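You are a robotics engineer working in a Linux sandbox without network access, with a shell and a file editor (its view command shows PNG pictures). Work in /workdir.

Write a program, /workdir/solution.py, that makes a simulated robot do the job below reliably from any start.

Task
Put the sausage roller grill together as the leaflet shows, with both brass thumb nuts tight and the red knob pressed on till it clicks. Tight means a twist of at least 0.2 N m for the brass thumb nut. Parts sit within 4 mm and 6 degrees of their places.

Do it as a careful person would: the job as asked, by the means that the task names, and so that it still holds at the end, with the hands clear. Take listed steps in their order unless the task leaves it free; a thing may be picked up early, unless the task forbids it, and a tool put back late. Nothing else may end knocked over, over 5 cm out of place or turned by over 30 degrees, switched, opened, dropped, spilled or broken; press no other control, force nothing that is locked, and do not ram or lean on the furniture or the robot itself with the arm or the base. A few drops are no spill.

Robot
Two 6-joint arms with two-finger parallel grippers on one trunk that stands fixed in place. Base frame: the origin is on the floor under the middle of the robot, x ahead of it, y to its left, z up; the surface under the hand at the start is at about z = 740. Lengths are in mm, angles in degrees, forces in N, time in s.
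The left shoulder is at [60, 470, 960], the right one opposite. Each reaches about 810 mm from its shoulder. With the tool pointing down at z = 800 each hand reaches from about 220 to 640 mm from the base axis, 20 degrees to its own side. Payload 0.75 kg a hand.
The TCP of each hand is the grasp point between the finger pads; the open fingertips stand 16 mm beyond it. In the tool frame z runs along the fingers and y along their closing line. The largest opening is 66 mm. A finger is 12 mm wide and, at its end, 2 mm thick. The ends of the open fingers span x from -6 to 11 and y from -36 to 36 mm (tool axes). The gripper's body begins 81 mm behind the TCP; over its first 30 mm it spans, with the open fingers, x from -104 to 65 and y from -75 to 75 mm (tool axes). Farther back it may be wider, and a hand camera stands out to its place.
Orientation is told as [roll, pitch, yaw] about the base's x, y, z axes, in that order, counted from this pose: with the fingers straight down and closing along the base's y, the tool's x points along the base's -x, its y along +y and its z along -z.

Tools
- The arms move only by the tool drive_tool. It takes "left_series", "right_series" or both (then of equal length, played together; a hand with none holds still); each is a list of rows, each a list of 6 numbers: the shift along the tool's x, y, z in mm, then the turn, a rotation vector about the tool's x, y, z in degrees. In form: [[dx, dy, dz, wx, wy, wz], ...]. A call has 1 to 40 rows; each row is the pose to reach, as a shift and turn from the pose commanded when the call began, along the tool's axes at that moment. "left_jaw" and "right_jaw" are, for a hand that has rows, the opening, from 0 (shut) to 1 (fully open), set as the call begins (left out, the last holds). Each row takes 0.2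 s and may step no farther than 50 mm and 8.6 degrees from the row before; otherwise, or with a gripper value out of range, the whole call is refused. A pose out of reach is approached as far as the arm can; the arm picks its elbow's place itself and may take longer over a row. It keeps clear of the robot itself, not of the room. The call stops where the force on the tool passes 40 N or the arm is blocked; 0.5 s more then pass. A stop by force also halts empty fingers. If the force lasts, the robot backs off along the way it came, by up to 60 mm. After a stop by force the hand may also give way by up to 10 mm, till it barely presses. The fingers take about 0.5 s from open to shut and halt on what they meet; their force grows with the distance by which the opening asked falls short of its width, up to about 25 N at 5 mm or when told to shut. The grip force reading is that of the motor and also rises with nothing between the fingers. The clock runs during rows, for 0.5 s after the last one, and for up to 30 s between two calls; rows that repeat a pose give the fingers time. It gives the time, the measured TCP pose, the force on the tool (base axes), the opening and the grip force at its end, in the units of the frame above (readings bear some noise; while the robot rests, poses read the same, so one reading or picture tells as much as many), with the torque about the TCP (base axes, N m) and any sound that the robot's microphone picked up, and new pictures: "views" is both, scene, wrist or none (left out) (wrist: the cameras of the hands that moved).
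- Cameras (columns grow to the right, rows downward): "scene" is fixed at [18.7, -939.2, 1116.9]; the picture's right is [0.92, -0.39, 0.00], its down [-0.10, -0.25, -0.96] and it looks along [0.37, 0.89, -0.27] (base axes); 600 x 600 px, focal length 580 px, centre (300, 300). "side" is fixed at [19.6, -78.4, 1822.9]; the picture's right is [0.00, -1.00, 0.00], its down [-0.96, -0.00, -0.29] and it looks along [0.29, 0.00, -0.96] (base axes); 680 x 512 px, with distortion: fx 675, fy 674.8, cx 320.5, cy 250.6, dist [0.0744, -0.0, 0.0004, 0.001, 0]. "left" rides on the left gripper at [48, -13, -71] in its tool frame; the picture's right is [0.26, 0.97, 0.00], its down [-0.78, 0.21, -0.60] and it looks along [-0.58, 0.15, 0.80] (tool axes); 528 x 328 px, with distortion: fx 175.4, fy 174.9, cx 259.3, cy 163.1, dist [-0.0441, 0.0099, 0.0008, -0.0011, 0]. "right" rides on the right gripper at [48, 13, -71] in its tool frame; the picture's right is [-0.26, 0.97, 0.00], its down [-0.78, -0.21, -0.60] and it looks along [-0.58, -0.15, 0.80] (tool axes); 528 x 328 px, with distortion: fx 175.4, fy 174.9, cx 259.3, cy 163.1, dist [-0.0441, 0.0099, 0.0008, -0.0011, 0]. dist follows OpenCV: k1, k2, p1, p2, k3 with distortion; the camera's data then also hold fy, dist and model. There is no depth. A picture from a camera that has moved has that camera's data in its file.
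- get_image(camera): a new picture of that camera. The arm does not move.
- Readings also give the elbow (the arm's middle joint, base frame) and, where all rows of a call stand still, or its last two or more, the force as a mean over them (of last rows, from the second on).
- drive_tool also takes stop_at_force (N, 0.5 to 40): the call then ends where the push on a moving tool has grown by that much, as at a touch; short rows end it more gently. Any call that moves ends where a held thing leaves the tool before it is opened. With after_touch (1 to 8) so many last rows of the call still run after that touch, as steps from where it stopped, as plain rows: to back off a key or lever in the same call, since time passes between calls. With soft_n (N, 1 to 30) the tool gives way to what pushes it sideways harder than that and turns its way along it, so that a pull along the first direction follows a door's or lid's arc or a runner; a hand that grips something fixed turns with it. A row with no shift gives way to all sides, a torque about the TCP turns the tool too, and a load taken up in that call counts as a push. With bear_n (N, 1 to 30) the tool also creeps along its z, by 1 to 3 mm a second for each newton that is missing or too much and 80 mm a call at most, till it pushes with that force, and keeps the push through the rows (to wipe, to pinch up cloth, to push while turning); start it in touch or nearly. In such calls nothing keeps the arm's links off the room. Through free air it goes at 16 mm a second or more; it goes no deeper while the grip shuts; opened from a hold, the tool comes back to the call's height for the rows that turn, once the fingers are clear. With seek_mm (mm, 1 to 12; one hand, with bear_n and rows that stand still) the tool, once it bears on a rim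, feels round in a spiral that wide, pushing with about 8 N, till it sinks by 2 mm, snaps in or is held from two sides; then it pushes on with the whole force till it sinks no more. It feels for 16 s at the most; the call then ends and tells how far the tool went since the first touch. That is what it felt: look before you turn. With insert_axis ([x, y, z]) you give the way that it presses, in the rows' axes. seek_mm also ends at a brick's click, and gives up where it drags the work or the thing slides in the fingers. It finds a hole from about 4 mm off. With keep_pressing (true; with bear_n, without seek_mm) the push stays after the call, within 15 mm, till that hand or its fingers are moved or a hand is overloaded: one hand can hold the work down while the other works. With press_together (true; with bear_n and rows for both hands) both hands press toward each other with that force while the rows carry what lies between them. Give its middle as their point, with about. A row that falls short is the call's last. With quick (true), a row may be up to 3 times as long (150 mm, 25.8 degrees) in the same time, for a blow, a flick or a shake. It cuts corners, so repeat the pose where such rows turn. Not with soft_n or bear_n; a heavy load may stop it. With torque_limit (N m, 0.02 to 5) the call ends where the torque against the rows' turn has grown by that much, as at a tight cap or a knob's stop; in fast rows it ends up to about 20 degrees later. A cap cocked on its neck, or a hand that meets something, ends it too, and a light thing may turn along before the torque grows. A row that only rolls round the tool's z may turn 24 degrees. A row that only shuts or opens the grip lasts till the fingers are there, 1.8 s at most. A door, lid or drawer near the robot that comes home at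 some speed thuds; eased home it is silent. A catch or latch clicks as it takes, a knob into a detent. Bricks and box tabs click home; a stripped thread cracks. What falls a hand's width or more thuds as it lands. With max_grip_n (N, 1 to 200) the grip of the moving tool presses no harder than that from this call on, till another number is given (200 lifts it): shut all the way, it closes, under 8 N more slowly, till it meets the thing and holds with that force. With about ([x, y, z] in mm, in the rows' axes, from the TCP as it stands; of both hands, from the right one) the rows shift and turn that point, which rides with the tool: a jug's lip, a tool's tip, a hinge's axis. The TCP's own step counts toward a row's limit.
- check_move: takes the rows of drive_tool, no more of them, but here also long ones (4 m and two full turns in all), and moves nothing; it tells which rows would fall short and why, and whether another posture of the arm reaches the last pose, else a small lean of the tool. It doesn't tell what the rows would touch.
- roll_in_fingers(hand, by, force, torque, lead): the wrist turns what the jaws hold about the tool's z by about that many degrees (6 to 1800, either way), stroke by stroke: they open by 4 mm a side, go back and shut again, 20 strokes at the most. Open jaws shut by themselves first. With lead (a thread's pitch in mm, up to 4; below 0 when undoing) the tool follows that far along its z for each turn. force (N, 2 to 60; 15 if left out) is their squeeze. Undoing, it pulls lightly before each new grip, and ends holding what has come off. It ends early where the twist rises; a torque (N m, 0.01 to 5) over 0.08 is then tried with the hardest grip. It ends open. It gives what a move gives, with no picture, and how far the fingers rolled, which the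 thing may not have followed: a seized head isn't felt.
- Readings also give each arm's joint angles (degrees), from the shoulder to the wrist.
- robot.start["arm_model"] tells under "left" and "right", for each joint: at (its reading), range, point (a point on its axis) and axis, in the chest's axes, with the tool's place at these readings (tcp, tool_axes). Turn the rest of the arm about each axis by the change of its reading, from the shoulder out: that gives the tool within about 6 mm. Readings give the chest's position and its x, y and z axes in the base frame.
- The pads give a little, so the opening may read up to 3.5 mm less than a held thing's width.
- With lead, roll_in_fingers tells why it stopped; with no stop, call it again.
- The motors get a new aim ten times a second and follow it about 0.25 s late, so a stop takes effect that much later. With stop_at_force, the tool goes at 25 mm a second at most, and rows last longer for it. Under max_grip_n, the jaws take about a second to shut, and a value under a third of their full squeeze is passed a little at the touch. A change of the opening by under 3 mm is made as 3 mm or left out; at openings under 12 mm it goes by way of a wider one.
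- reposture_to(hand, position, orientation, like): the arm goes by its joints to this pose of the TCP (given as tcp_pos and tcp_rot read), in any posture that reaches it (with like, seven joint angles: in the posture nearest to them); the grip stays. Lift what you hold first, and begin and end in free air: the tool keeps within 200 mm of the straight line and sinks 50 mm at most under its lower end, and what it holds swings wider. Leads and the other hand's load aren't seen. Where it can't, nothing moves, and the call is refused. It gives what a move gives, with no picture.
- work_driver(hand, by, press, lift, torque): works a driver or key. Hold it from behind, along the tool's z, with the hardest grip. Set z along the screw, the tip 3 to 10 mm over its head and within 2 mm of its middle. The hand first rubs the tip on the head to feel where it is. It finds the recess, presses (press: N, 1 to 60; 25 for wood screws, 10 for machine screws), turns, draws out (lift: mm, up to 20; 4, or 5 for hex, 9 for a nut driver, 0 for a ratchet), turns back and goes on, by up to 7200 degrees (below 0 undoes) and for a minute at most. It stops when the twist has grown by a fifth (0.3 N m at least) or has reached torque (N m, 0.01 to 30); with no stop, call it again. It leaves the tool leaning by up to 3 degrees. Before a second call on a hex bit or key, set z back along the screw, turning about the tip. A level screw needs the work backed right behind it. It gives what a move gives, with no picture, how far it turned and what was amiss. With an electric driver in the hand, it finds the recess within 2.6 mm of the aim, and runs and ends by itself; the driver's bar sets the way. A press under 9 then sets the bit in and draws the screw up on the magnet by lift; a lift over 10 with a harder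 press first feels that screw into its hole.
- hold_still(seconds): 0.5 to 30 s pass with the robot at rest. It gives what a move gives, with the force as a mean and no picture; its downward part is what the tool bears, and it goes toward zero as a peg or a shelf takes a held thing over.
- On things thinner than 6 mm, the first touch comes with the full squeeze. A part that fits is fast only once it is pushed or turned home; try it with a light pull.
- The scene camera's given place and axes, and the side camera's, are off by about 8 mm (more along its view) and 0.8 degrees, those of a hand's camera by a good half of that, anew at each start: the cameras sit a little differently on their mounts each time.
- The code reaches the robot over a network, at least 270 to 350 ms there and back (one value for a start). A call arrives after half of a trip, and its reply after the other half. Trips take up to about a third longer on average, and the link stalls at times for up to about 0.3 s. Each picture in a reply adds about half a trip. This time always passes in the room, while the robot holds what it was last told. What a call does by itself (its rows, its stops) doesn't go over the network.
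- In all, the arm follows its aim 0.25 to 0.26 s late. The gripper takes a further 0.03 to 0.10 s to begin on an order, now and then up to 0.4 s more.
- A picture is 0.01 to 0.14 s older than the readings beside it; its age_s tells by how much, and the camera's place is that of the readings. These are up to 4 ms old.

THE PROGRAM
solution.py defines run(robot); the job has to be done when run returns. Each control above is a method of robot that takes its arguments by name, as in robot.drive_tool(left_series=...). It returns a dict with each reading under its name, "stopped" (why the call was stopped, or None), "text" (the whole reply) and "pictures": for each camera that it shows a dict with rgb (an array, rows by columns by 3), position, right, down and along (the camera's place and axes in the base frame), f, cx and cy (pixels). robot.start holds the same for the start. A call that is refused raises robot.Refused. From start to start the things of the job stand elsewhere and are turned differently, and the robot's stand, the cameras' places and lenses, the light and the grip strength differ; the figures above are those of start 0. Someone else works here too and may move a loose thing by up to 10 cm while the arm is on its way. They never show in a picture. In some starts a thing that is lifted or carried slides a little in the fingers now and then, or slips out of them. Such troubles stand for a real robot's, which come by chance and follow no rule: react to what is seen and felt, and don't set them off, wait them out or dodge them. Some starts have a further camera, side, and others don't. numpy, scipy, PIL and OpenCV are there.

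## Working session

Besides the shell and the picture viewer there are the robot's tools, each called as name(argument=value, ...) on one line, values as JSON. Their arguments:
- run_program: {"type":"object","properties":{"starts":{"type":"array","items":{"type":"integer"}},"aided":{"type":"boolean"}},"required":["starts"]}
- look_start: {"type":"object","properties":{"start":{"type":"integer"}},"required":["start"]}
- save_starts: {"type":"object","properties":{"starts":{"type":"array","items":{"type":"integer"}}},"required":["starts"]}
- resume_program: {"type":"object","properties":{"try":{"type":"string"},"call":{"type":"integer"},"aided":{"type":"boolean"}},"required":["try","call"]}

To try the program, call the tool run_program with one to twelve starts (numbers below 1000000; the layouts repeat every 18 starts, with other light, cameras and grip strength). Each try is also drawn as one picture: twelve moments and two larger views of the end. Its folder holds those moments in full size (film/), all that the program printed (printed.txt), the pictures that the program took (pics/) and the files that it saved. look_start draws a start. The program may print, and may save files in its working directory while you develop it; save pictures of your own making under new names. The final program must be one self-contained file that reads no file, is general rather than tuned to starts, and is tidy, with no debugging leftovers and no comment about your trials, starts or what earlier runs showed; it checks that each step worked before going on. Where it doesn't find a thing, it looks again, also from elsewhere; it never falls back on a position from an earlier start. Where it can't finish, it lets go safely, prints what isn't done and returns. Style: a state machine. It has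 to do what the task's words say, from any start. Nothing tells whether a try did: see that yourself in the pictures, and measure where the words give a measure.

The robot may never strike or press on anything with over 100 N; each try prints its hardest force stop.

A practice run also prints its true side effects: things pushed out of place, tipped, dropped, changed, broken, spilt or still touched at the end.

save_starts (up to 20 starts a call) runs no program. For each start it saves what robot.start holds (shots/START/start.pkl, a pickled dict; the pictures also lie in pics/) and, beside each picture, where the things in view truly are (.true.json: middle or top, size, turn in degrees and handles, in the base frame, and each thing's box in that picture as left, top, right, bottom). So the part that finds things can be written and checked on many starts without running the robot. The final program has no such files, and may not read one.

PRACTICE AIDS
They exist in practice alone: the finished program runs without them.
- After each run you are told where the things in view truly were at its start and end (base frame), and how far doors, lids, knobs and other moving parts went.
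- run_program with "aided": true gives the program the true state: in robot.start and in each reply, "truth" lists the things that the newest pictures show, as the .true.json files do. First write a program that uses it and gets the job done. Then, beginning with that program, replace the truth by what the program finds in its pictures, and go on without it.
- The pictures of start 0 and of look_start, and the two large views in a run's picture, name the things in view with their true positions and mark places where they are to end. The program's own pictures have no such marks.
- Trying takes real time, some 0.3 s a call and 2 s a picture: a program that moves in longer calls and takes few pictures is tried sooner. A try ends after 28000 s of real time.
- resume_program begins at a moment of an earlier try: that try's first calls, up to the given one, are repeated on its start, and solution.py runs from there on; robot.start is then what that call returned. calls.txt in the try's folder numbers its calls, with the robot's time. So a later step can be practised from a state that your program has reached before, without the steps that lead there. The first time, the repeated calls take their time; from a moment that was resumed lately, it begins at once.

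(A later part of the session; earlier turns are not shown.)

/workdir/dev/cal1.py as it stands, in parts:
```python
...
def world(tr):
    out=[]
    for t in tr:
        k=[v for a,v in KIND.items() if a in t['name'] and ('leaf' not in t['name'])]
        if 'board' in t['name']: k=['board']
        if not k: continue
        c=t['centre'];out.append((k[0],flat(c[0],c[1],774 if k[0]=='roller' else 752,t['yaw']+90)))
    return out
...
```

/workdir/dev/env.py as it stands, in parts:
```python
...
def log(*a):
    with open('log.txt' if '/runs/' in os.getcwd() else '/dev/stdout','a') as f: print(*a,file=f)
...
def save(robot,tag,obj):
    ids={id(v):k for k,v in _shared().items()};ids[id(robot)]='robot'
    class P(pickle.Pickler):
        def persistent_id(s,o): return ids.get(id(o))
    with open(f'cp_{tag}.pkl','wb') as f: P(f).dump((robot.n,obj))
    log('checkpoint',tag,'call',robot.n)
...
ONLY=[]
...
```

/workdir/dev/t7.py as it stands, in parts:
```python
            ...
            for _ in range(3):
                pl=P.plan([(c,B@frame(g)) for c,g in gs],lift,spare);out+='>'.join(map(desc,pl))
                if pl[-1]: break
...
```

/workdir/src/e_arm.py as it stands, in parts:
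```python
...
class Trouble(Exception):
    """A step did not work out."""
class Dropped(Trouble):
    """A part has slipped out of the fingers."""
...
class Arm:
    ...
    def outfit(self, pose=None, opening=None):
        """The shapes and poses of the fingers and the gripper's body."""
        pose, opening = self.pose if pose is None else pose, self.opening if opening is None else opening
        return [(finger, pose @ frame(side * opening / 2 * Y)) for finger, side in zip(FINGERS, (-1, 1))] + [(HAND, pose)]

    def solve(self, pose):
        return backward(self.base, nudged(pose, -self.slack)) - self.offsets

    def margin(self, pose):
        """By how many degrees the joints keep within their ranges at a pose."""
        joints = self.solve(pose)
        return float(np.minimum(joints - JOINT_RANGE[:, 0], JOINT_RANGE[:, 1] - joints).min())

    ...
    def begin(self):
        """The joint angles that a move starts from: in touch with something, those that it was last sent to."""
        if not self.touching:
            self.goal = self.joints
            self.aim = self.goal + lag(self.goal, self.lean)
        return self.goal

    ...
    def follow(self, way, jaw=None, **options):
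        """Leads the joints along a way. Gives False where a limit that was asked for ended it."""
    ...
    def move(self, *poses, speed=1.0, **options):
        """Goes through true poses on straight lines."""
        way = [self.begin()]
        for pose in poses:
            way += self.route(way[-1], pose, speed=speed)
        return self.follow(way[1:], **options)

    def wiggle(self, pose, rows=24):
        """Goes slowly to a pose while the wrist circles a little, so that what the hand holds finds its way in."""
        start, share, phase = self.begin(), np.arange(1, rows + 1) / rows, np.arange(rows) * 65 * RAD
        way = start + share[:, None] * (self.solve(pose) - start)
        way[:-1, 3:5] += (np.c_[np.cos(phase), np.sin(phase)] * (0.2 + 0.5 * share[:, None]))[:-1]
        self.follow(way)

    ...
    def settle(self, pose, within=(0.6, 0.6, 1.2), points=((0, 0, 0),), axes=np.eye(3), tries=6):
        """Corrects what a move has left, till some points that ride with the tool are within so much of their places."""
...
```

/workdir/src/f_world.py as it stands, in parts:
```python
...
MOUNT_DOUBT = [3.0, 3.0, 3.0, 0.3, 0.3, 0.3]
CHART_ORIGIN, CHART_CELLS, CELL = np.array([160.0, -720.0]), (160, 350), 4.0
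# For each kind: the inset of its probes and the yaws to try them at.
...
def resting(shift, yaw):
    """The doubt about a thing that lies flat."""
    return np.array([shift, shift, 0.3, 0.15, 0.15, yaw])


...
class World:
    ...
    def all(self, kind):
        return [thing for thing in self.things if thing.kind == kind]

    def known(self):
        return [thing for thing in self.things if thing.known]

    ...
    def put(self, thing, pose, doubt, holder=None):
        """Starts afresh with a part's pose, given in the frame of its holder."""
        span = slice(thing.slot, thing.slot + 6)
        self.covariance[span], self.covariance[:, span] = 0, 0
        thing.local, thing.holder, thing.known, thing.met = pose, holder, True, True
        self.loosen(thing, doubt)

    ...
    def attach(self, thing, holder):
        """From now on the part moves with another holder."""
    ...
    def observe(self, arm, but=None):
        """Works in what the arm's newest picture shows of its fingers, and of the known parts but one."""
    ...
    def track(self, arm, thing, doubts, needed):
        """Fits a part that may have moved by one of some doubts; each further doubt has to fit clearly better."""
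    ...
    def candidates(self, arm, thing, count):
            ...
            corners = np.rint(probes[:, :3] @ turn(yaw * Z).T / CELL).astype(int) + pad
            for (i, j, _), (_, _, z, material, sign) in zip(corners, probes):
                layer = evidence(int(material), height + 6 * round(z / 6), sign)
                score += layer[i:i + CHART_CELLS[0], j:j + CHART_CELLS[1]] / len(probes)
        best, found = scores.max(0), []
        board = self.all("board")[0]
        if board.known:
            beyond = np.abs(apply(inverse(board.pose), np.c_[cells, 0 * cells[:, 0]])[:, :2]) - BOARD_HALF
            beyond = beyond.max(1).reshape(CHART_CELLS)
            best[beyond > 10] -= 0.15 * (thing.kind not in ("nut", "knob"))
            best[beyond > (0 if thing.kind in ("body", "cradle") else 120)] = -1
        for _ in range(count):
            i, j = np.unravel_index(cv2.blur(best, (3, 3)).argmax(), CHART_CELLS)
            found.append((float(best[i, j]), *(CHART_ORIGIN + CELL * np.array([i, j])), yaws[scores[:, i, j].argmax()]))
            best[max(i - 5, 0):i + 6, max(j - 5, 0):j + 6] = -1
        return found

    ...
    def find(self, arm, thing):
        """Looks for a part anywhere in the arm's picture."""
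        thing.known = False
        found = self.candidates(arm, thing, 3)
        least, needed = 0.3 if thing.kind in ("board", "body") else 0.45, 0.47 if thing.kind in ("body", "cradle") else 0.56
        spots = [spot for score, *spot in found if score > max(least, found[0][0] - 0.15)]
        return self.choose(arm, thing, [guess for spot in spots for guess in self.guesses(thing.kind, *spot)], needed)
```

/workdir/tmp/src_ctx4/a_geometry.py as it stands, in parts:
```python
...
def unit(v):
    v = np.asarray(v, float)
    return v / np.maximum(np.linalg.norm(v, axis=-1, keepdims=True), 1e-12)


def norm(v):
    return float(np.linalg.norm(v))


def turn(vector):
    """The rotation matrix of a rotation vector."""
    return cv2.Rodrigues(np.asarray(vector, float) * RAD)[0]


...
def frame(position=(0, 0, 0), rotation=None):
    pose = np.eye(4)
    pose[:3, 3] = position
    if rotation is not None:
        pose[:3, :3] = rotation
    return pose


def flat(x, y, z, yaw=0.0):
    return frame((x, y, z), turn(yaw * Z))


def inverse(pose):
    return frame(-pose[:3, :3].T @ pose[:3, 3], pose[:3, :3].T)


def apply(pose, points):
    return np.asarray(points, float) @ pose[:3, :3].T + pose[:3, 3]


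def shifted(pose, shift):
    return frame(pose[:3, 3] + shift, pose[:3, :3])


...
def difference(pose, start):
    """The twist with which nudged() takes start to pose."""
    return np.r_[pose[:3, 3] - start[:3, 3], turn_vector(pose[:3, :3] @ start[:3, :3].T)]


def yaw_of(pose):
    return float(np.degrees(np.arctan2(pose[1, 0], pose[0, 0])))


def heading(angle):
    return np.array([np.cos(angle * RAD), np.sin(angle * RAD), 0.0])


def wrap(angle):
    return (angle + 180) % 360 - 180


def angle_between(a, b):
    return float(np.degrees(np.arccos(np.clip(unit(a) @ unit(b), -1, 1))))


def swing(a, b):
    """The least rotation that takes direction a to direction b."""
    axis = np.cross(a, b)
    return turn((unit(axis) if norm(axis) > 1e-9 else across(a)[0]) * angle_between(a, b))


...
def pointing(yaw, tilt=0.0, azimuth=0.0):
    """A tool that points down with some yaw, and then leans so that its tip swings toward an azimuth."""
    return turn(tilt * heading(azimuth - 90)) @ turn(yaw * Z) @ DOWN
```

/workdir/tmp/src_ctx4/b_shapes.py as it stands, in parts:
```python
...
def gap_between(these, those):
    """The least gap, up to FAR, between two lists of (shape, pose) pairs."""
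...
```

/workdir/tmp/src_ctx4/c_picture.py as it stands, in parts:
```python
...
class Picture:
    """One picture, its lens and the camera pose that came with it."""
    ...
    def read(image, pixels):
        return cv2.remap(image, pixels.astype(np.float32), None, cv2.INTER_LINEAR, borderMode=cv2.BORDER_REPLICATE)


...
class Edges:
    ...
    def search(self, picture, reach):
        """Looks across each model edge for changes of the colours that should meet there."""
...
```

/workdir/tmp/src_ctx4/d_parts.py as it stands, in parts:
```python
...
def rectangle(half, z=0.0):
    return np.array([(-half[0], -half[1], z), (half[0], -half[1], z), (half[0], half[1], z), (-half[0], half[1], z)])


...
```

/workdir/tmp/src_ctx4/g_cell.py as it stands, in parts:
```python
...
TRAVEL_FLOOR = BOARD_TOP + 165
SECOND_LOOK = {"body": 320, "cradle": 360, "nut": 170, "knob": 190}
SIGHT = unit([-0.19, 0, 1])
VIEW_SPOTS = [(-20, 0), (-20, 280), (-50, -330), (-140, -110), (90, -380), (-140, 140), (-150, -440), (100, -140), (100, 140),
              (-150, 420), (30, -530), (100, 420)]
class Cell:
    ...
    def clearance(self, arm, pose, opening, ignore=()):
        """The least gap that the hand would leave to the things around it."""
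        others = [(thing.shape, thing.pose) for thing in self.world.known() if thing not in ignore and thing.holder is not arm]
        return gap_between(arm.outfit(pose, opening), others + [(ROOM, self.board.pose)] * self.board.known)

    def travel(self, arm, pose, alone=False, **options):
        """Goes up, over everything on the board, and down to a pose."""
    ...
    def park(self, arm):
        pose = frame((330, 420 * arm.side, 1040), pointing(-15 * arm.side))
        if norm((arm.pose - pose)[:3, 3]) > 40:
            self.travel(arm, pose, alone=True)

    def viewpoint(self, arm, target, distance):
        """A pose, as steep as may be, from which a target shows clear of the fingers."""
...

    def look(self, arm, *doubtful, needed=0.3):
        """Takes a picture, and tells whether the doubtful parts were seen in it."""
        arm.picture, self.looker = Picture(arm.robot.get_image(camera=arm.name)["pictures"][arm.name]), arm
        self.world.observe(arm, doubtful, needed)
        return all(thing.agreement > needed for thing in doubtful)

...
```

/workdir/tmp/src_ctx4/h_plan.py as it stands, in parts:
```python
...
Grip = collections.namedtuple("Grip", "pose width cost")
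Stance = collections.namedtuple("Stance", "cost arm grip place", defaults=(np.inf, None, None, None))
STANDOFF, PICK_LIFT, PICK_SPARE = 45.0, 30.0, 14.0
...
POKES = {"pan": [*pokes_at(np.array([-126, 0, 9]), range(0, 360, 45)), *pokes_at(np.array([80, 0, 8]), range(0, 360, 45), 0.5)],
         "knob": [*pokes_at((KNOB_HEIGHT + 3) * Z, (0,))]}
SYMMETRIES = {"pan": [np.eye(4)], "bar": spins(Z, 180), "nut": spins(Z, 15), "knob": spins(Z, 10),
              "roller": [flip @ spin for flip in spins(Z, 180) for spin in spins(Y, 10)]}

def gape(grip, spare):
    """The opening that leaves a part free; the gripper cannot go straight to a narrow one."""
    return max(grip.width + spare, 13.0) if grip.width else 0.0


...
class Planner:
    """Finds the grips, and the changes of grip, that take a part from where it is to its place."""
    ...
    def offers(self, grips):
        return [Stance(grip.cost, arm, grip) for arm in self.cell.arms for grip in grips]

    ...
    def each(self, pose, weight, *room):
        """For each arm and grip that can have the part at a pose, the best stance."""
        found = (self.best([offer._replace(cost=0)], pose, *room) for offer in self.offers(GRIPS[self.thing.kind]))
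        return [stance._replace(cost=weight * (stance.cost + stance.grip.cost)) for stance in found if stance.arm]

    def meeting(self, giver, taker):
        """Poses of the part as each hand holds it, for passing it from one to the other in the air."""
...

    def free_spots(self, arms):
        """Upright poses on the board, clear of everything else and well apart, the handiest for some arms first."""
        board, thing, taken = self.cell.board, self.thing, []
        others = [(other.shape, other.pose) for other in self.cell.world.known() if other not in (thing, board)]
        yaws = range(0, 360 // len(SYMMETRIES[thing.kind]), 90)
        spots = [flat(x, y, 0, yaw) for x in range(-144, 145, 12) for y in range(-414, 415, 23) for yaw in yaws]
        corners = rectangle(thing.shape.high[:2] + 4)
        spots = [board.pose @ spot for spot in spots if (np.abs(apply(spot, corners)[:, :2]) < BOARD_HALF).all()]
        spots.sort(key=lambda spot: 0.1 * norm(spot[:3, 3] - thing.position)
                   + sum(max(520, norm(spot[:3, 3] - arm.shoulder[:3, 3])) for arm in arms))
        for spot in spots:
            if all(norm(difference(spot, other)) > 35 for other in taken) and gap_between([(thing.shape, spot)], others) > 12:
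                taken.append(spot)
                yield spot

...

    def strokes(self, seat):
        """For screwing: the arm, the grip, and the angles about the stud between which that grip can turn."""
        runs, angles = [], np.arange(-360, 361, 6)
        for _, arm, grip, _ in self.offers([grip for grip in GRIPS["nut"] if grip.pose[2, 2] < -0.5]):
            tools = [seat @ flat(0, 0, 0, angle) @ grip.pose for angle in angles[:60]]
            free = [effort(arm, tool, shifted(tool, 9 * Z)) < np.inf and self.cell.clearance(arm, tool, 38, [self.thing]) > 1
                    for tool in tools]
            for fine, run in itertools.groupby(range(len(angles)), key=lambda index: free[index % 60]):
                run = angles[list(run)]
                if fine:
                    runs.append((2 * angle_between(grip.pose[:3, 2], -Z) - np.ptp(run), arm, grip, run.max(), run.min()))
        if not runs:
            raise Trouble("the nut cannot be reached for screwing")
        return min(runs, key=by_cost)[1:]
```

```bash
cd /workdir; python - <<'E'
def sub(path, old, new, count=1):
    s=open(path).read()
    assert old in s, (path, old)
    open(path,'w').write(s.replace(old,new,count))
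p='src/f_world.py'
sub(p,'''            beyond = beyond.max(1).reshape(CHART_CELLS)
            best[beyond > 10] -= 0.15 * (thing.kind not in ("nut", "knob"))
            best[beyond > (0 if thing.kind in ("body", "cradle") else 120)] = -1
''','''            best[(beyond > (0 if thing.kind in ("body", "cradle") else TABLE_RIM)).any(1).reshape(CHART_CELLS)] = -1
''')
sub(p,'''CHART_ORIGIN, CHART_CELLS''','''TABLE_RIM = np.array([55.0, 140.0])
CHART_ORIGIN, CHART_CELLS''')

p='src/g_cell.py'
s=open(p).read()
s=s.replace('''SECOND_LOOK = {"body": 320, "cradle": 360, "nut": 170, "knob": 190}''',
'''CLOSE_LOOK = {"body": 320, "cradle": 360, "pan": 320, "roller": 280, "bar": 300, "nut": 170, "knob": 190}
MAY_HAVE_MOVED = (resting(1.5, 1), resting(7, 5))''')
a=s.index('    def look(self')
s=s[:a]+'''    def look(self, arm, thing=None, doubts=(), needed=0.3):
        """Takes a picture, and tells whether a part that may have moved by one of some doubts was seen in it."""
        arm.picture, self.looker = Picture(arm.robot.get_image(camera=arm.name)["pictures"][arm.name]), arm
        self.world.observe(arm, thing)
        for t in self.world.known():
            if t is not thing and t.seen > 25 and t.agreement < 0.33: log(f'      ODD {t.kind} {t.agreement:.2f}/{t.seen:.0f}')
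        return thing is None or self.world.track(arm, thing, doubts, needed)

    def view(self, target, distance, *sought):
        """Looks at a place from above with the free hand that is nearer, and tells whether that worked."""
        for arm in sorted(self.arms, key=lambda arm: norm(arm.shoulder[:3, 3] - target) + 30 * arm.side):
            pose = None if self.load(arm) else self.viewpoint(arm, target, distance)
            if pose is not None:
                self.travel(arm, pose, jaw=OPEN)
                return self.look(arm, *sought)
        return False

    def find_board(self):
        """Has each hand in turn look over the whole board, which shows how its arm is set."""
        for arm in (self.right, self.left):
            for x, y, tilt in itertools.product((260, 320), (170, 280, 60), (6, 13)):
                self.travel(arm, frame((x, y * arm.side, 1100), pointing(-15 * arm.side, tilt)), jaw=OPEN)
                if self.board.known:
                    if self.look(arm, self.board, [np.zeros(6)], 0.58):
                        break
                elif self.look(arm) and self.world.find(arm, self.board):
                    break
            else:
                raise Trouble("the board was not found")

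    def spot(self, thing):
        """Looks for a part in the newest picture, and makes sure of it from right above."""
        if not self.world.find(self.looker, thing):
            return False
        thing.known = False
        log('    spotted', thing.kind, thing.middle.round(), f'{thing.agreement:.2f}/{thing.seen:.0f}')
        return self.view(thing.middle, CLOSE_LOOK[thing.kind]) and self.world.find(self.looker, thing)

    def locate(self, thing):
        """Looks for a part all over the board, beginning where it was last."""
        spots = [apply(self.board.pose, (x, y, 0)) for x, y in VIEW_SPOTS]
        if thing.met:
            last = np.r_[thing.middle[:2], BOARD_TOP]
            spots = [last] + sorted(spots, key=lambda spot: norm(spot - last))
        thing.known, thing.local, thing.holder = False, thing.pose, None
        if thing is not self.body and self.spot(thing):
            return
        for distance, spot in itertools.product((370, 260), spots):
            if self.view(spot, distance) and self.spot(thing):
                return
        raise Trouble(f"the {thing.kind} was not found")

    def confirm(self, thing, doubts=MAY_HAVE_MOVED):
        """Sees whether a part is still about where it was, and looks for it if not."""
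        if not (thing.known and self.view(thing.middle, CLOSE_LOOK[thing.kind], thing, doubts, 0.45)):
            self.locate(thing)

    def survey(self):
        self.find_board()
        self.locate(self.cradle)
        for roller, seat in zip(self.world.all("roller"), SEATS):
            self.world.put(roller, seat, (0.5, 2, 0.3, 0.3, 0.3, 0.5), self.cradle)
        for thing in self.world.things:
            if not thing.known:
                self.locate(thing)
                log('  located', thing.kind, thing.middle.round(), round(yaw_of(thing.pose)), round(angle_between(thing.pose[:3, 2], Z)), f'{thing.agreement:.2f}/{thing.seen:.0f}')
'''
open(p,'w').write(s)

p='src/h_plan.py'
s=open(p).read()
a=s.index('    def free_spots(');b=s.index('    def strokes(')
s=s[:a]+'''    def free_spots(self, arms, roll=0):
        """Poses on the board, clear of everything else and well apart, the handiest for some arms first."""
        board, thing, taken = self.cell.board, self.thing, []
        others = [(other.shape, other.pose) for other in self.cell.world.known() if other not in (thing, board)]
        turns = [turn(yaw * Z) @ turn(roll * X) for yaw in range(0, 360 if roll else YAW_PERIOD[thing.kind], 90)]
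        spots = []
        for rotation in turns:
            skin = thing.shape.skin @ rotation.T
            room, height = BOARD_HALF - np.abs(skin[:, :2]).max(0) - 4, -skin[:, 2].min()
            spots += [board.pose @ frame((x, y, height), rotation) for x in range(-144, 145, 12) for y in range(-414, 415, 23)
                      if abs(x) < room[0] and abs(y) < room[1]]
        spots.sort(key=lambda spot: 0.1 * norm(spot[:3, 3] - thing.position)
                   + sum(max(520, norm(spot[:3, 3] - arm.shoulder[:3, 3])) for arm in arms))
        for spot in spots:
            if all(norm(difference(spot, other)) > 35 for other in taken) and gap_between([(thing.shape, spot)], others) > 12:
                taken.append(spot)
                yield spot

    def plan(self, goals, lift, spare, detour):
        """The stance for picking the part up and those that follow it, for the cheapest of some (cost, goal) pairs.

        The last is None where the part is to be put down on the way, which costs a detour. Gives None if there is no way.
        """
        picks = self.each(self.thing.pose, 0.5)
        places = [place._replace(cost=place.cost + cost) for cost, goal in goals for place in self.each(goal, 1.5, lift, spare)]
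        pairs = sorted(((pick.cost + place.cost, pick, place) for pick in picks for place in places), key=by_cost)
        best = next(((cost, [pick, place]) for cost, pick, place in pairs if pick.arm is place.arm and pick.grip is place.grip),
                    (np.inf, None))
        for cost, pick, place in pairs if self.thing.kind not in ("nut", "knob") else ():
            if cost + 5 < best[0] and pick.arm is not place.arm:
                give, take = self.meeting(pick, place)
                if give is not None:
                    best = cost + 5, [pick, pick._replace(place=give), place._replace(place=take), place]
        if pairs and best[0] > pairs[0][0] + detour and (self.thing.kind != "roller" or not best[1]):
            doubled = [[stance._replace(cost=2 * stance.cost) for stance in side] for side in (picks, places)]
            for spot in itertools.islice(self.free_spots([stance.arm for stance in pairs[0][1:]]), 8):
                down, up = (self.best(side, spot) for side in doubled)
                if down.arm and up.arm:
                    pick = next(pick for pick in picks if pick.arm is down.arm and pick.grip is down.grip)
                    best = min(best, ((down.cost + up.cost) / 2 + detour, [pick, down, None]), key=by_cost)
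        return best[1]

    def set_aside(self, arm):
        """Where the arm can put down the part that it holds."""
        offer = Stance(0, arm, Grip(inverse(self.thing.local), arm.gripped, 0))
        stances = [self.best([offer], spot) for spot in itertools.islice(self.free_spots([arm]), 12)]
        return min(stances, key=by_cost, default=Stance())

'''+s[b:]
s=s.replace('''

def gape(''','''YAW_PERIOD = {"pan": 360, "roller": 180, "bar": 180, "nut": 1, "knob": 1}


def gape(''')
open(p,'w').write(s)
E
cat > src/i_handling.py <<'E'


# ---------------------------------------------------------------- picking up, passing on and putting down

IN_HAND = np.array([1.0, 0.3, 1.0, 0.7, 2.0, 0.7])
MAY_HAVE_SLID = ((1.0, 0, 1.0, 0.35, 2.0, 0.35), (5.0, 0, 5.0, 0.5, 8.0, 0.5))


class Handler(Cell):
    """Takes parts up, and changes the grip on them."""

    def close_in(self, thing, stance):
        """From the standoff: brings the open fingers round a part and shuts them on it."""
        arm, grip = stance.arm, stance.grip
        arm.move(thing.pose @ grip.pose @ frame(-14 * Z), speed=0.5)
        if not self.look(arm, thing, [np.zeros(6)]):
            raise Trouble(f"the {thing.kind} is no longer between the fingers")
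        arm.move(thing.pose @ grip.pose, speed=0.15)
        arm.settle(thing.pose @ grip.pose, within=(0.9, 0.9, 1.5), tries=3)
        tool = inverse(thing.pose) @ arm.pose
        arm.grip(0, rows=4)
        log('  gripped', thing.kind, arm.opening, difference(tool, grip.pose).round(1))
        if not -4 < arm.opening - grip.width < 2.5:
            raise Trouble(f"the grip on the {thing.kind} missed")
        closing, arm.gripped = grip.pose[:3, 1], arm.opening
        tool = frame(tool[:3, 3] - closing * (closing @ (tool - grip.pose)[:3, 3]), swing(tool[:3, 1], closing) @ tool[:3, :3])
        self.world.put(thing, inverse(tool), IN_HAND, arm)

    def pick(self, thing, stance):
        arm, grip = stance.arm, stance.grip
        thing.local = thing.local @ inverse(thing.pose) @ stance.place
        self.travel(arm, stance.place @ grip.pose @ frame(-STANDOFF * Z), jaw=gape(grip, PICK_SPARE))
        if not self.look(arm, thing, MAY_HAVE_MOVED, 0.42):
            raise Trouble(f"the {thing.kind} has been moved")
        if self.clearance(arm, thing.pose @ grip.pose, gape(grip, PICK_SPARE), [thing]) < -2:
            raise Trouble(f"there is no room for the fingers at the {thing.kind}")
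        self.close_in(thing, stance)
        arm.move(shifted(arm.pose, PICK_LIFT * Z), speed=0.4)
        self.check_load(thing)

    def check_load(self, thing):
        """Sees how a part lies in the fingers by now."""
        arm = thing.holder
        if arm.opening < arm.gripped - 5:
            raise Dropped(f"the {thing.kind} is no longer in the fingers")
        if not self.look(arm, thing, MAY_HAVE_SLID, 0.28):
            raise Trouble(f"the {thing.kind} has shifted in the fingers")

    def let_go(self, thing, opening, holder=None):
        """Opens the fingers a little and draws them back."""
        arm = thing.holder
        self.world.attach(thing, holder)
        arm.grip(opening)
        arm.move(arm.pose @ frame(-STANDOFF * Z), speed=0.5)

    def hand_over(self, thing, give, take):
        giver, taker = give.arm, take.arm
        held, wanted = give.place @ inverse(thing.local), take.place @ take.grip.pose
        self.travel(taker, shifted(wanted @ frame(-80 * Z), 90 * taker.side * Y), alone=True, jaw=take.grip.width + 24)
        self.travel(giver, shifted(held, 70 * giver.side * Y), alone=True)
        giver.move(held)
        self.check_load(thing)
        thing.local = thing.local @ inverse(give.place) @ take.place
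        if gap_between(giver.outfit(), taker.outfit(thing.pose @ take.grip.pose)) < 2:
            raise Trouble(f"the {thing.kind} has slid too far to be passed on")
        taker.move(thing.pose @ take.grip.pose @ frame(-80 * Z), thing.pose @ take.grip.pose @ frame(-STANDOFF * Z))
        if not self.look(taker, thing, MAY_HAVE_SLID):
            raise Trouble(f"the {thing.kind} was not seen in the other hand")
        self.close_in(thing, take)
        giver.grip(give.grip.width + 16)
        giver.move(giver.pose @ frame(-70 * Z), shifted(giver.pose @ frame(-80 * Z), 90 * giver.side * Y))
        self.check_load(thing)
        self.park(giver)

    def put_down(self, thing, stance):
        arm = stance.arm
        self.travel(arm, shifted(stance.place, 25 * Z) @ inverse(thing.local))
        self.look(arm, thing, MAY_HAVE_SLID)
        if arm.move(shifted(stance.place, -1 * Z) @ inverse(thing.local), speed=0.15, stop_at_force=20):
            arm.settle(stance.place @ inverse(thing.local), within=(1.5, 1.5, 1.5), tries=2)
        self.let_go(thing, gape(stance.grip, 12))
        self.world.put(thing, shifted(stance.place, (thing.position - stance.place[:3, 3]) * (1, 1, 0)), resting(2, 1.5))
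        if not self.look(arm, thing, MAY_HAVE_MOVED, 0.42):
            self.locate(thing)

    def back_off(self, arm):
        """Opens a hand that carries nothing, and draws it back from whatever it is at."""
        arm.touching = False
        if not self.load(arm):
            if arm.opening > 5:
                arm.grip(min(arm.opening + 8, OPEN))
            arm.move(arm.pose @ frame(-STANDOFF * Z), speed=0.5)
E
cat > src/j_fitting.py <<'E'


# ---------------------------------------------------------------- fitting parts to the body

# For each kind: the room to lift it, the spare opening to let it go, the heights of the rims that it has to pass,
# the points on it that have to be in line there, and the play that they have along the body's axes.
Fit = collections.namedtuple("Fit", "lift spare rims points play")
FITS = {"pan": Fit(70, 6, (WALL_TOP, LIP_TOP), rectangle((94, 77)), (1.6, 1.0, 3.0)),
        "roller": Fit(42, 4, (WALL_TOP + 10.5,), (-78 * Y, 78 * Y), (1.8, 0.7, 3.0)),
        "bar": Fit(32, 8, (STUD_TOP, PIN_TOP), (-STUD_X * X, STUD_X * X), (0.8, 0.8, 3.0)),
        "nut": Fit(14, 8, (STUD_TOP,), (0 * X,), (0.6, 0.6, 2.2)),
        "knob": Fit(18, 7, (SPINDLE[2],), (0 * X,), (0.6, 0.6, 2.2))}
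NUDGES = [0 * X, 0 * X] + [heading(angle) for angle in (90, 270, 0, 180)]
JUST_LET_GO = ((1, 1, 2.5, 1, 1, 0.7), (4, 4, 8, 4, 4, 3))
PITCH, THREAD = 1.0, 6.5
SNUG, FIRM, TIGHT = 0.15, 0.26, 0.36


class Fitter(Handler):
    """Lowers parts into their places, and makes them fast."""

    def tool_for(self, thing, place):
        """The pose of the tool that has the part in it at a place on the body."""
        return self.body.pose @ place @ inverse(thing.local)

    def misses(self, thing, place):
        """How far the part's leading points are from where they would be at a place, along the body's axes."""
        points = FITS[thing.kind].points
        return apply(inverse(self.body.pose) @ thing.pose, points) - apply(place, points)

    def sits(self, thing, place, within):
        """Whether a part is within so much of a place on the body, whichever way round it lies."""
        if thing.kind != "roller" and angle_between(thing.pose[:3, 2], self.body.pose[:3, 2]) > 5:
            return False
        return any((np.abs(self.misses(thing, place @ symmetry)) < within).all() for symmetry in SYMMETRIES[thing.kind])

    def arrive(self, thing, place):
        """Brings the held part to a pose high over the body, and sees the body past it."""
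        arm = thing.holder
        self.travel(arm, self.tool_for(thing, place))
        self.check_load(thing)
        aside = 25 * unit(arm.pose[:3, 1] * (1, 1, 0))
        for side in (1, -1):
            pose = shifted(self.tool_for(thing, place), side * aside + 8 * Z)
            if self.body.seen < 45 and arm.margin(pose) > 2:
                arm.move(pose, speed=0.5)
                self.look(arm)
                log('  aside', side, f'{self.body.agreement:.2f}/{self.body.seen:.0f}')
        if self.body.seen > 40 and self.body.agreement < 0.33:
            raise Trouble("the body has been moved")

    def steer(self, thing, place):
        """Brings the held part to a pose over the body, by sight."""
        arm, fit = thing.holder, FITS[thing.kind]
        arm.move(self.tool_for(thing, place), speed=0.25)
        for _ in range(3):
            arm.settle(self.tool_for(thing, place), fit.play, apply(thing.local, fit.points), self.body.pose[:3, :3], 3)
            self.check_load(thing)
            log('  steer', self.misses(thing, place).round(1).tolist(), f'{self.body.agreement:.2f}/{self.body.seen:.0f}')
            if np.linalg.norm(self.misses(thing, place) / fit.play, axis=1).max() < 1.6:
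                return

    def pass_rim(self, thing, place, rim):
        """Lowers the held part past a rim; where it lands on it, lifts it and tries a little aside."""
        arm, height = thing.holder, rim - place[2, 3]
        for nudge in NUDGES:
            tool = self.tool_for(thing, place)
            if arm.margin(tool) < 0 or self.clearance(arm, tool, arm.opening, [thing]) < -2.5:
                raise Trouble(f"the {thing.kind} lies too badly in the fingers")
            self.steer(thing, shifted(place, nudge + (height + 3.5) * Z))
            arm.wiggle(self.tool_for(thing, shifted(place, nudge + max(height - 8, min(height - 6.5, -1.5)) * Z)))
            self.check_load(thing)
            log('  lowered', (self.misses(thing, place) - height * Z).round(1).tolist(), arm.force)
            if self.misses(thing, place)[:, 2].max() < height - 2.5:
                return
            arm.move(shifted(arm.pose, 8 * Z), speed=0.25)
        raise Trouble(f"the {thing.kind} would not go in")

    def insert(self, thing, stance):
        """Brings the held part to the stance's place on the body and lets it go there."""
        arm, fit, place = thing.holder, FITS[thing.kind], stance.place
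        self.arrive(thing, shifted(place, (fit.rims[0] + 26 - place[2, 3]) * Z))
        for rim in fit.rims:
            self.pass_rim(thing, place, rim)
        if self.misses(thing, place)[:, 2].max() > 1.5:
            arm.move(self.tool_for(thing, shifted(place, -1 * Z)), speed=0.15)
        log('  down', self.misses(thing, place).round(1).tolist(), arm.force)
        self.let_go(thing, gape(stance.grip, fit.spare), self.body)
        return self.look(arm, thing, JUST_LET_GO, 0.42)

    def poke(self, thing, pose):
        """Brings the shut fingers to where they can push a part, and gives the arm."""
        planner = Planner(self, thing)
        stance = planner.best(planner.offers(POKES[thing.kind]), pose, 10)
        if not stance.arm:
            raise Trouble(f"the {thing.kind} cannot be reached for pushing")
        arm, tool = stance.arm, inverse(pose) @ stance.place @ stance.grip.pose
        log('poke', arm.name, angle_between(stance.grip.pose[:3, 2], -Z), stance.grip.pose[:3, 3])
        self.travel(arm, thing.pose @ tool @ frame(-STANDOFF * Z), jaw=0)
        self.look(arm)
        arm.move(thing.pose @ tool, speed=0.25)
        arm.settle(thing.pose @ tool, within=(1.2, 1.2, 1.5), tries=3)
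        return arm

    def slide_home(self, pan, seat):
        """Pushes the pan along the bay up to the lip."""
        arm, ahead = self.poke(pan, self.body.pose @ seat), self.body.pose[:3, 0]
        gaps = (gap_between(arm.outfit(shifted(arm.pose, step * ahead)), [(pan.shape, pan.pose)]) for step in range(30))
        free = next((step for step, gap in enumerate(gaps) if gap < 0.5), 0)
        start, way = arm.pose, -self.misses(pan, seat)[:, 0].mean()
        arm.move(shifted(start, (free + way + 1) * ahead), speed=0.15)
        pushed = np.clip((arm.pose - start)[:3, 3] @ ahead - free, 0, way)
        log('  pushed', free, way, pushed, arm.force)
        arm.move(shifted(arm.pose, -5 * ahead), shifted(arm.pose, -5 * ahead) @ frame(-STANDOFF * Z), speed=0.5)
        self.world.put(pan, shifted(pan.local, pushed * X), (3, 1, 0.3, 0.2, 0.2, 0.5), self.body)
        return self.look(arm, pan, JUST_LET_GO, 0.42)

    def press(self, knob):
        """Presses the knob down with the fingertips, and tells whether it has clicked or bears the hardest push."""
        arm = self.poke(knob, knob.pose)
        before = arm.pose
        for push in (24, 30):
            arm.grip(0, rows=16, bear_n=push, insert_axis=(arm.reading[:3, :3].T @ -Z).tolist())
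            log('  pressed', difference(arm.pose, before).round(1), arm.force, arm.sounds)
            if arm.sounds:
                break
        borne = arm.force[2]
        arm.move(shifted(arm.pose, 6 * Z), before @ frame(-STANDOFF * Z), speed=0.5)
        self.look(arm, knob, JUST_LET_GO)
        log('  sounds', arm.sounds)
        return any(re.search("snap|click", sound) for sound in arm.sounds) or borne > 25

    def screw(self, nut, seat):
        """Turns a nut down its stud, stroke by stroke, and tells whether it got tight."""
        arm, grip, first, last = Planner(self, nut).strokes(self.body.pose @ seat)
        log('strokes', arm.name, angle_between(grip.pose[:3, 2], -Z), first, last)

        def tool(angle, height):
            return self.body.pose @ seat @ flat(0, 0, height, angle) @ grip.pose

        def angle_now():
            middle = (first + last) / 2
            return middle + wrap(yaw_of(inverse(tool(middle, 0) @ inverse(grip.pose)) @ arm.pose @ inverse(grip.pose)))

        def arc(end, height, lead=0.0):
            arm.begin()
            angles = np.linspace(angle_now(), end, int(abs(end - angle_now()) / 8) + 2)
            return [arm.solve(tool(angle, height + lead * (angle - angles[0]) / 360)) for angle in angles[1:]]

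        def tighten(height):
            """Turns on in small steps for as long as the nut resists, and tells whether it is tight."""
            twists, arm.touching = [], True
            for angle in np.arange(angle_now() - 4, last - 1, -4):
                arm.follow([arm.solve(tool(angle, height))] * 2)
                twists.append(arm.torque @ arm.reading[:3, 2] / grip.pose[2, 2])
                log(f'    tighten {angle:.0f}', difference(arm.pose, tool(angle, height)).round(1), arm.force, arm.torque, round(twists[-1], 2), arm.opening)
                if twists[-1] > TIGHT or sum(twist > FIRM for twist in twists) > 2:
                    return True
                if len(twists) > 2 and max(twists[-3:]) < 0.7 * SNUG:
                    break
            return False

        self.travel(arm, tool(first, THREAD) @ frame(-STANDOFF * Z), jaw=38)
        self.look(arm, nut, JUST_LET_GO)
        arm.move(tool(first, self.misses(nut, seat)[0, 2]), speed=0.25)
        turned, tight = 0, False
        while not tight and turned < 360 * (THREAD / PITCH + 3):
            self.look(arm, nut, [(0.1, 0.1, 0.8, 0.2, 0.2, 0)])
            height = float(np.clip(self.misses(nut, seat)[0, 2], 0, THREAD + 2))
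            arm.settle(tool(first, height), within=(0.7, 0.7, 1.5), tries=3)
            arm.grip(0, rows=4)
            if abs(arm.opening - grip.width) > 3:
                raise Trouble("the grip on the nut missed")
            while not tight and angle_now() > last + 12:
                free = arm.follow(arc(last, height, PITCH), torque_limit=SNUG)
                log(f'  stroke h {height:.1f} {nut.agreement:.2f} w {arm.opening} to {angle_now():.0f}', difference(arm.pose, tool(angle_now(), height))[:3].round(1), arm.force, arm.torque, round(arm.torque @ arm.reading[:3, 2] / grip.pose[2, 2], 2))
                if free:
                    break
                tight = tighten(height)
                arm.touching = False
            turned += first - last
            height = max(0, height - PITCH * (first - angle_now()) / 360)
            self.world.put(nut, shifted(seat, height * Z), (0.3, 0.3, 0.5, 0.5, 0.5, 0.1), self.body)
            arm.grip(38)
            if not tight:
                arm.follow(arc(first, height))
        arm.move(arm.pose @ frame(-STANDOFF * Z), speed=0.5)
        self.look(arm, nut, JUST_LET_GO)
        return tight
E
cat > src/k_machine.py <<'E'


# ---------------------------------------------------------------- the state machine

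# A step of the leaflet: the part's seat on the body, the (cost, shift) pairs at which it may be let go,
# and how far from its seat, along the body's axes, a part may be that only needs pushing or turning home.
Step = collections.namedtuple("Step", "name kind seat releases slack")
KNOB_SEAT, SEATED, MOST_TRIES = 61.5, (3.0, 3.0, 2.8), 8


def leaflet(back_first):
    pan = frame((-1, BAY_MIDDLE, BAY_FLOOR))
    yield Step("the pan", "pan", pan, ((0, -1.5 * X), (2, -29 * X), (3, -59 * X)), (70, 5, 4))
    for number, x in enumerate(SLOTS[::-1] if back_first else SLOTS, 1):
        yield Step(f"roller {number}", "roller", frame((x, BAY_MIDDLE, SLOT_BOTTOM + PIN_RADIUS)), ((0, 0 * X),), SEATED)
    for number, y in enumerate(WALLS, 1):
        yield Step(f"bar {number}", "bar", frame((0, y, WALL_TOP)), ((0, 0 * X),), SEATED)
    for number, y in enumerate(WALLS, 1):
        yield Step(f"nut {number}", "nut", frame((-STUD_X, y, WALL_TOP + BAR_HEIGHT)), ((0, THREAD * Z),), (2.5, 2.5, 10.5))
    yield Step("the knob", "knob", frame((*SPINDLE[:2], KNOB_SEAT)), ((0, 1.5 * Z), (2, 7.5 * Z)), (2.5, 2.5, 10))


class Assembly(Fitter):
    """Each state is a method that gives the next state."""

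    def __init__(self, robot):
        super().__init__(robot)
        self.refused, self.steps, self.fitted = robot.Refused, list(leaflet(True)), []
        self.thing, self.stance, self.trouble = None, None, None
        self.tries, self.detours = 0, 0

    @property
    def step(self):
        return self.steps[0]

    def run(self):
        state = self.take_stock
        while state:
            log('==', state.__name__, self.steps[:1] and self.step.name, self.left.reply['t'], 'call', self.left.robot.n)
            try:
                state = state()
            except (Trouble, self.refused) as trouble:
                print(f"Trouble in {state.__name__}: {trouble}")
                log(f"TROUBLE in {state.__name__}: {trouble}")
                self.trouble, self.tries = trouble, self.tries + 1
                save(self.left.robot, f'trouble{self.left.robot.n}', self)
                state = self.recover if self.tries < MOST_TRIES else self.withdraw if self.tries < MOST_TRIES + 3 else self.report

    def take_stock(self):
        self.survey()
        self.steps = list(leaflet(self.body.pose[:2, 0] @ (1, 0.5) > 0))
        if ONLY: self.steps = [s for s in self.steps if s.name in ONLY or s.kind in ONLY]
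        return self.choose

    def choose(self):
        """Takes on the next step, with the nearest part that can be brought to its place."""
        self.thing, self.tries, self.detours = None, 0, 0
        if self.steps: save(self.left.robot, self.step.name.replace(' ', ''), self)
        return self.fetch if self.steps else self.withdraw

    def fetch(self):
        fit, seat = FITS[self.step.kind], self.body.pose @ self.step.seat
        loose = [thing for thing in self.world.all(self.step.kind) if thing not in self.fitted]
        goals = [(cost, self.body.pose @ shifted(self.step.seat, shift)) for cost, shift in self.step.releases]
        for self.thing in sorted(loose, key=lambda thing: (thing is not self.thing, norm(thing.position - seat[:3, 3]))):
            if not self.thing.known:
                self.locate(self.thing)
            plan = Planner(self, self.thing).plan(goals, fit.lift, fit.spare, 3 + 8 * self.detours)
            if plan:
                break
        else:
            raise Trouble(f"no way was found to bring {self.step.name} to its place")
        pick, *changes, place = plan
        log('plan', [(s.arm.name[0], round(angle_between((s.place @ s.grip.pose)[:3, 2], -Z)), s.grip.pose[:3, 3].round().tolist()) for s in plan if s])
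        self.stance = place and place._replace(place=inverse(self.body.pose) @ place.place)
        self.pick(self.thing, pick)
        if not place:
            self.detours += 1
            self.put_down(self.thing, *changes)
            return self.fetch
        if changes:
            self.hand_over(self.thing, *changes)
        return self.fit

    def fit(self):
        thing = self.thing
        thing.holder.sounds.clear()
        seen = self.insert(thing, self.stance)
        log('  released', seen, self.misses(thing, self.stance.place).round(1).tolist())
        if not (seen and self.sits(thing, self.step.seat, self.step.slack)):
            self.confirm(thing, JUST_LET_GO)
            log('  confirmed', self.misses(thing, self.stance.place).round(1).tolist())
            if not self.sits(thing, self.step.seat, self.step.slack):
                raise Trouble(f"{self.step.name} is not in its place")
        save(self.left.robot, self.step.name.replace(' ', '') + 'in', self)
        return self.fasten

    def fasten(self):
        thing, seat = self.thing, self.step.seat
        if thing.kind == "pan" and not self.sits(thing, seat, (2.5, 5, 4)):
            self.slide_home(thing, seat)
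        if thing.kind == "nut" and not self.screw(thing, seat):
            raise Trouble(f"{self.step.name} did not get tight")
        if thing.kind == "knob" and not self.press(thing):
            raise Trouble("the knob did not click")
        return self.check

    def check(self):
        thing, seat = self.thing, self.step.seat
        if not self.sits(thing, seat, SEATED):
            self.confirm(thing, JUST_LET_GO)
        log('  checked', (thing.local[:3, 3] - seat[:3, 3]).round(1))
        if not self.sits(thing, seat, SEATED):
            raise Trouble(f"{self.step.name} is not home")
        print(f"Done: {self.steps.pop(0).name}")
        self.fitted.append(thing)
        return self.choose

    def free_hands(self):
        """Gets both hands clear, and puts down what one still carries."""
        for arm in self.arms:
            load = self.load(arm)
            if load and (isinstance(self.trouble, Dropped) or arm.opening < arm.gripped - 5):
                self.world.attach(load, None)
                load.known = False
        for arm in sorted(self.arms, key=lambda arm: bool(self.load(arm))):
            self.back_off(arm)
            load = self.load(arm)
            if load:
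                stance = Planner(self, load).set_aside(arm)
                if not stance.arm:
                    raise Trouble(f"there is no room to put the {load.kind} down")
                self.put_down(load, stance)

    def recover(self):
        """After a trouble: sees anew where the body and the part are, and goes on from there."""
        self.free_hands()
        if not all(thing.met for thing in self.world.things):
            return self.take_stock
        self.confirm(self.body)
        if not self.thing:
            return self.fetch if self.steps else self.withdraw
        if self.thing.holder is self.cradle:
            self.confirm(self.cradle)
        self.confirm(self.thing, JUST_LET_GO if self.thing.holder is self.body else MAY_HAVE_MOVED)
        if self.sits(self.thing, self.step.seat, self.step.slack):
            self.world.attach(self.thing, self.body)
            return self.fasten
        return self.fetch

    def withdraw(self):
        if self.steps:
            self.free_hands()
        for arm in self.arms:
            self.park(arm)
        return self.report

    def report(self):
        print("Not done: " + ", ".join(step.name for step in self.steps) if self.steps else "The grill is put together.")


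def run(robot):
    Assembly(robot).run()
E
cat > solution.py <<'E'
import sys;sys.path.insert(0,'/workdir/dev')
from env import *
E
cd dev; export OMP_NUM_THREADS=1 OPENBLAS_NUM_THREADS=1; sed -i 's/for c,g in gs\],lift,spare);out/for c,g in gs],lift,spare,3+8*_);out/' t7.py; (python t7.py 0 2 4 6 8 10 12 14 16 > ../tmp/p1.txt 2>&1 &  python t7.py 1 3 5 7 9 11 13 15 17 > ../tmp/p2.txt 2>&1; wait); cat ../tmp/p1.txt ../tmp/p2.txt
```

```text
0: pa:r0>r0-30w2c2!l12 ro:l10>l14 ro:l30>l30 ro:l20>l48>r46>r14 ro:l20>l48>r46>r14 ro:l20>l48>r46>r14 ba:r0>r0 ba:r10>r10 nu:r10>r10@l0/330 nu:r30>r30@r45/102 kn:r0>r0+63w35c0!l0 32
2: pa:r0>r0-2w26c0!r0 ro:r36>r30 ro:l20>l36 ro:l20>l36 ro:l20>l28 ro:l22>l22 ba:r0>r0 ba:r20>r20 nu:r44>r10@r0/330 nu:r5>r5@l0/330 kn:r0>r0+63w35c0!r0 30
4: pa:r0>r0-2w26c0!r0 ro:r36>r30 ro:l20>l36 ro:l20>l36 ro:l20>l28 ro:l22>l22 ba:r0>r0 ba:r20>r20 nu:r0>r0@r0/330 nu:r5>r5@l0/330 kn:r0>r0+63w35c0!r0 31
6: pa:r0>r0-2w26c0!r0 ro:l20>l36 ro:l20>l28 ro:l20>l28 ro:l10>l22 ro:l14>l14 ba:r0>r0 ba:r0>r0>.l10>l10 nu:r5>r5@r0/324 nu:r15>r15@l0/324 kn:r0>r0+63w35c0!r0 33
8: pa:r0>r0-2w26c0!r0 ro:r41>r30 ro:l20>l36 ro:l20>l28 ro:l20>l28 ro:l14>l22 ba:r0>r0 ba:r20>r20 nu:r0>r0@r0/330 nu:r10>r10@l0/324 kn:r0>r0+63w35c0!r0 36
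10: pa:r5>r5>.r0>r0-30w2c2!r0 ro:r41>r30 ro:l20>l48>r46>r14 ro:l10>l61>r60>r10 ro:l22>l48>r46>r14 ro:l36>l41 ba:r0>r0>.r30>r30 ba:r0>r0 nu:r40>r40@r50/78 nu:r10>r10@r15/150 kn:r0>r0>.l40>l40+63w35c0!l42 36
12: pa:r0>r0-3w26c0!r0 ro:l22>l22 ro:l10>l22 ro:l10>l14 ro:l0>l20 ro:l0>l10 ba:r0>r0 ba:r30>r30 nu:r0>r0@r0/330 nu:r10>r10@l0/330 kn:r0>r0+63w35c0!r0 46
14: pa:r0>r0-2w26c0!r0 ro:l10>l14 ro:l0>l60>r70>r10 ro:l20>l48>r46>r14 ro:l20>l48>r46>r14 ro:l22>l48>r46>r14 ba:r30>r30 ba:r0>r0 nu:r5>r5@r0/330 nu:r0>r0@r0/324 kn:r15>r15+69w35c2!r18 33
16: pa:r0>r0-2w26c0!r0 ro:r28>r22 ro:r44>r22 ro:l20>l48>r46>r14 ro:l22>l48>r46>r14 ro:l28>l48>r46>r14 ba:r0>r0 ba:r20>r20 nu:r44>r15@r0/330 nu:r10>r10@r0/330 kn:r0>r0+63w35c0!r0 30
1: pa:r5>r5-2w26c0!r0 ro:l20>l44 ro:l20>l36 ro:l20>l36 ro:l20>l28 ro:l22>l22 ba:r10>r10 ba:r20>r20>l30>l30 nu:r0>r0@r0/330 nu:r20>r20@l0/324 kn:r0>r0+63w35c0!r0 25
3: pa:r0>r0-3w26c0!r0 ro:l20>l36 ro:l20>l28 ro:l10>l22 ro:l10>l22 ro:l14>l14 ba:r0>r0 ba:r20>r20>.l20>l20 nu:r55>r35@r0/330 nu:r15>r15@l0/330 kn:r0>r0+63w35c0!r0 37
5: pa:r0>r0-2w26c0!r0 ro:l20>l28 ro:l10>l22 ro:l10>l14 ro:l0>l20 ro:l0>l10 ba:r0>r0 ba:r0>r0>.r30>r30 nu:r0>r0@r0/330 nu:r10>r10@l0/330 kn:r0>r0+63w35c0!r0 39
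7: pa:r5>r5-2w26c0!r0 ro:l20>l44 ro:l20>l36 ro:l20>l36 ro:l20>l28 ro:l22>l22 ba:r10>r10 ba:r20>r20>l30>l30 nu:r45>r45>.r0>r0@r0/330 nu:r20>r20@l0/324 kn:r0>r0+63w35c0!r0 28
9: pa:r10>r10-30w26c0!l6 ro:l20>l36 ro:l20>l28 ro:l10>l22 ro:l10>l22 ro:l20>l20 ba:r20>r20 ba:r20>r20>l30>l30 nu:r0>r0@r0/324 nu:l25>l25@l0/330 kn:r0>r0+63w35c0!r0 32
11: pa:r0>r0-2w26c0!r0 ro:l0>l10 ro:l0>l60>r70>r10 ro:l20>l48>r46>r14 ro:l20>l48>r46>r14 ro:l20>l48>r46>r14 ba:r30>r30 ba:r0>r0 nu:r10>r10@r10/156 nu:r0>r0@r0/330 kn:r15>r15+69w35c2!r18 39
13: pa:r0>r0-3w26c0!r0 ro:l20>l36 ro:l20>l36 ro:l20>l28 ro:l10>l22 ro:l14>l22 ba:r0>r0 ba:r20>r20 nu:r0>r0@r0/324 nu:r10>r10@l0/324 kn:r0>r0+63w35c0!r0 41
15: pa:r0>r0-2w26c0!r0 ro:r36>r30 ro:l20>l36 ro:l20>l36 ro:l20>l28 ro:l22>l22 ba:r0>r0 ba:r20>r20 nu:r0>r0@r0/330 nu:r5>r5@l0/330 kn:r0>r0+63w35c0!r0 36
17: pa:r20>r20-30w26c0!l0 ro:l10>l14 ro:l0>l10 ro:l0>l10 ro:l0>l10 ro:l0>l10 ba:r20>r20 ba:r0>r0>.l20>l20 nu:r5>r5@l0/330 nu:r0>r0>.l10>l10@l5/336 kn:r0>r0+63w35c0!r6 53
```

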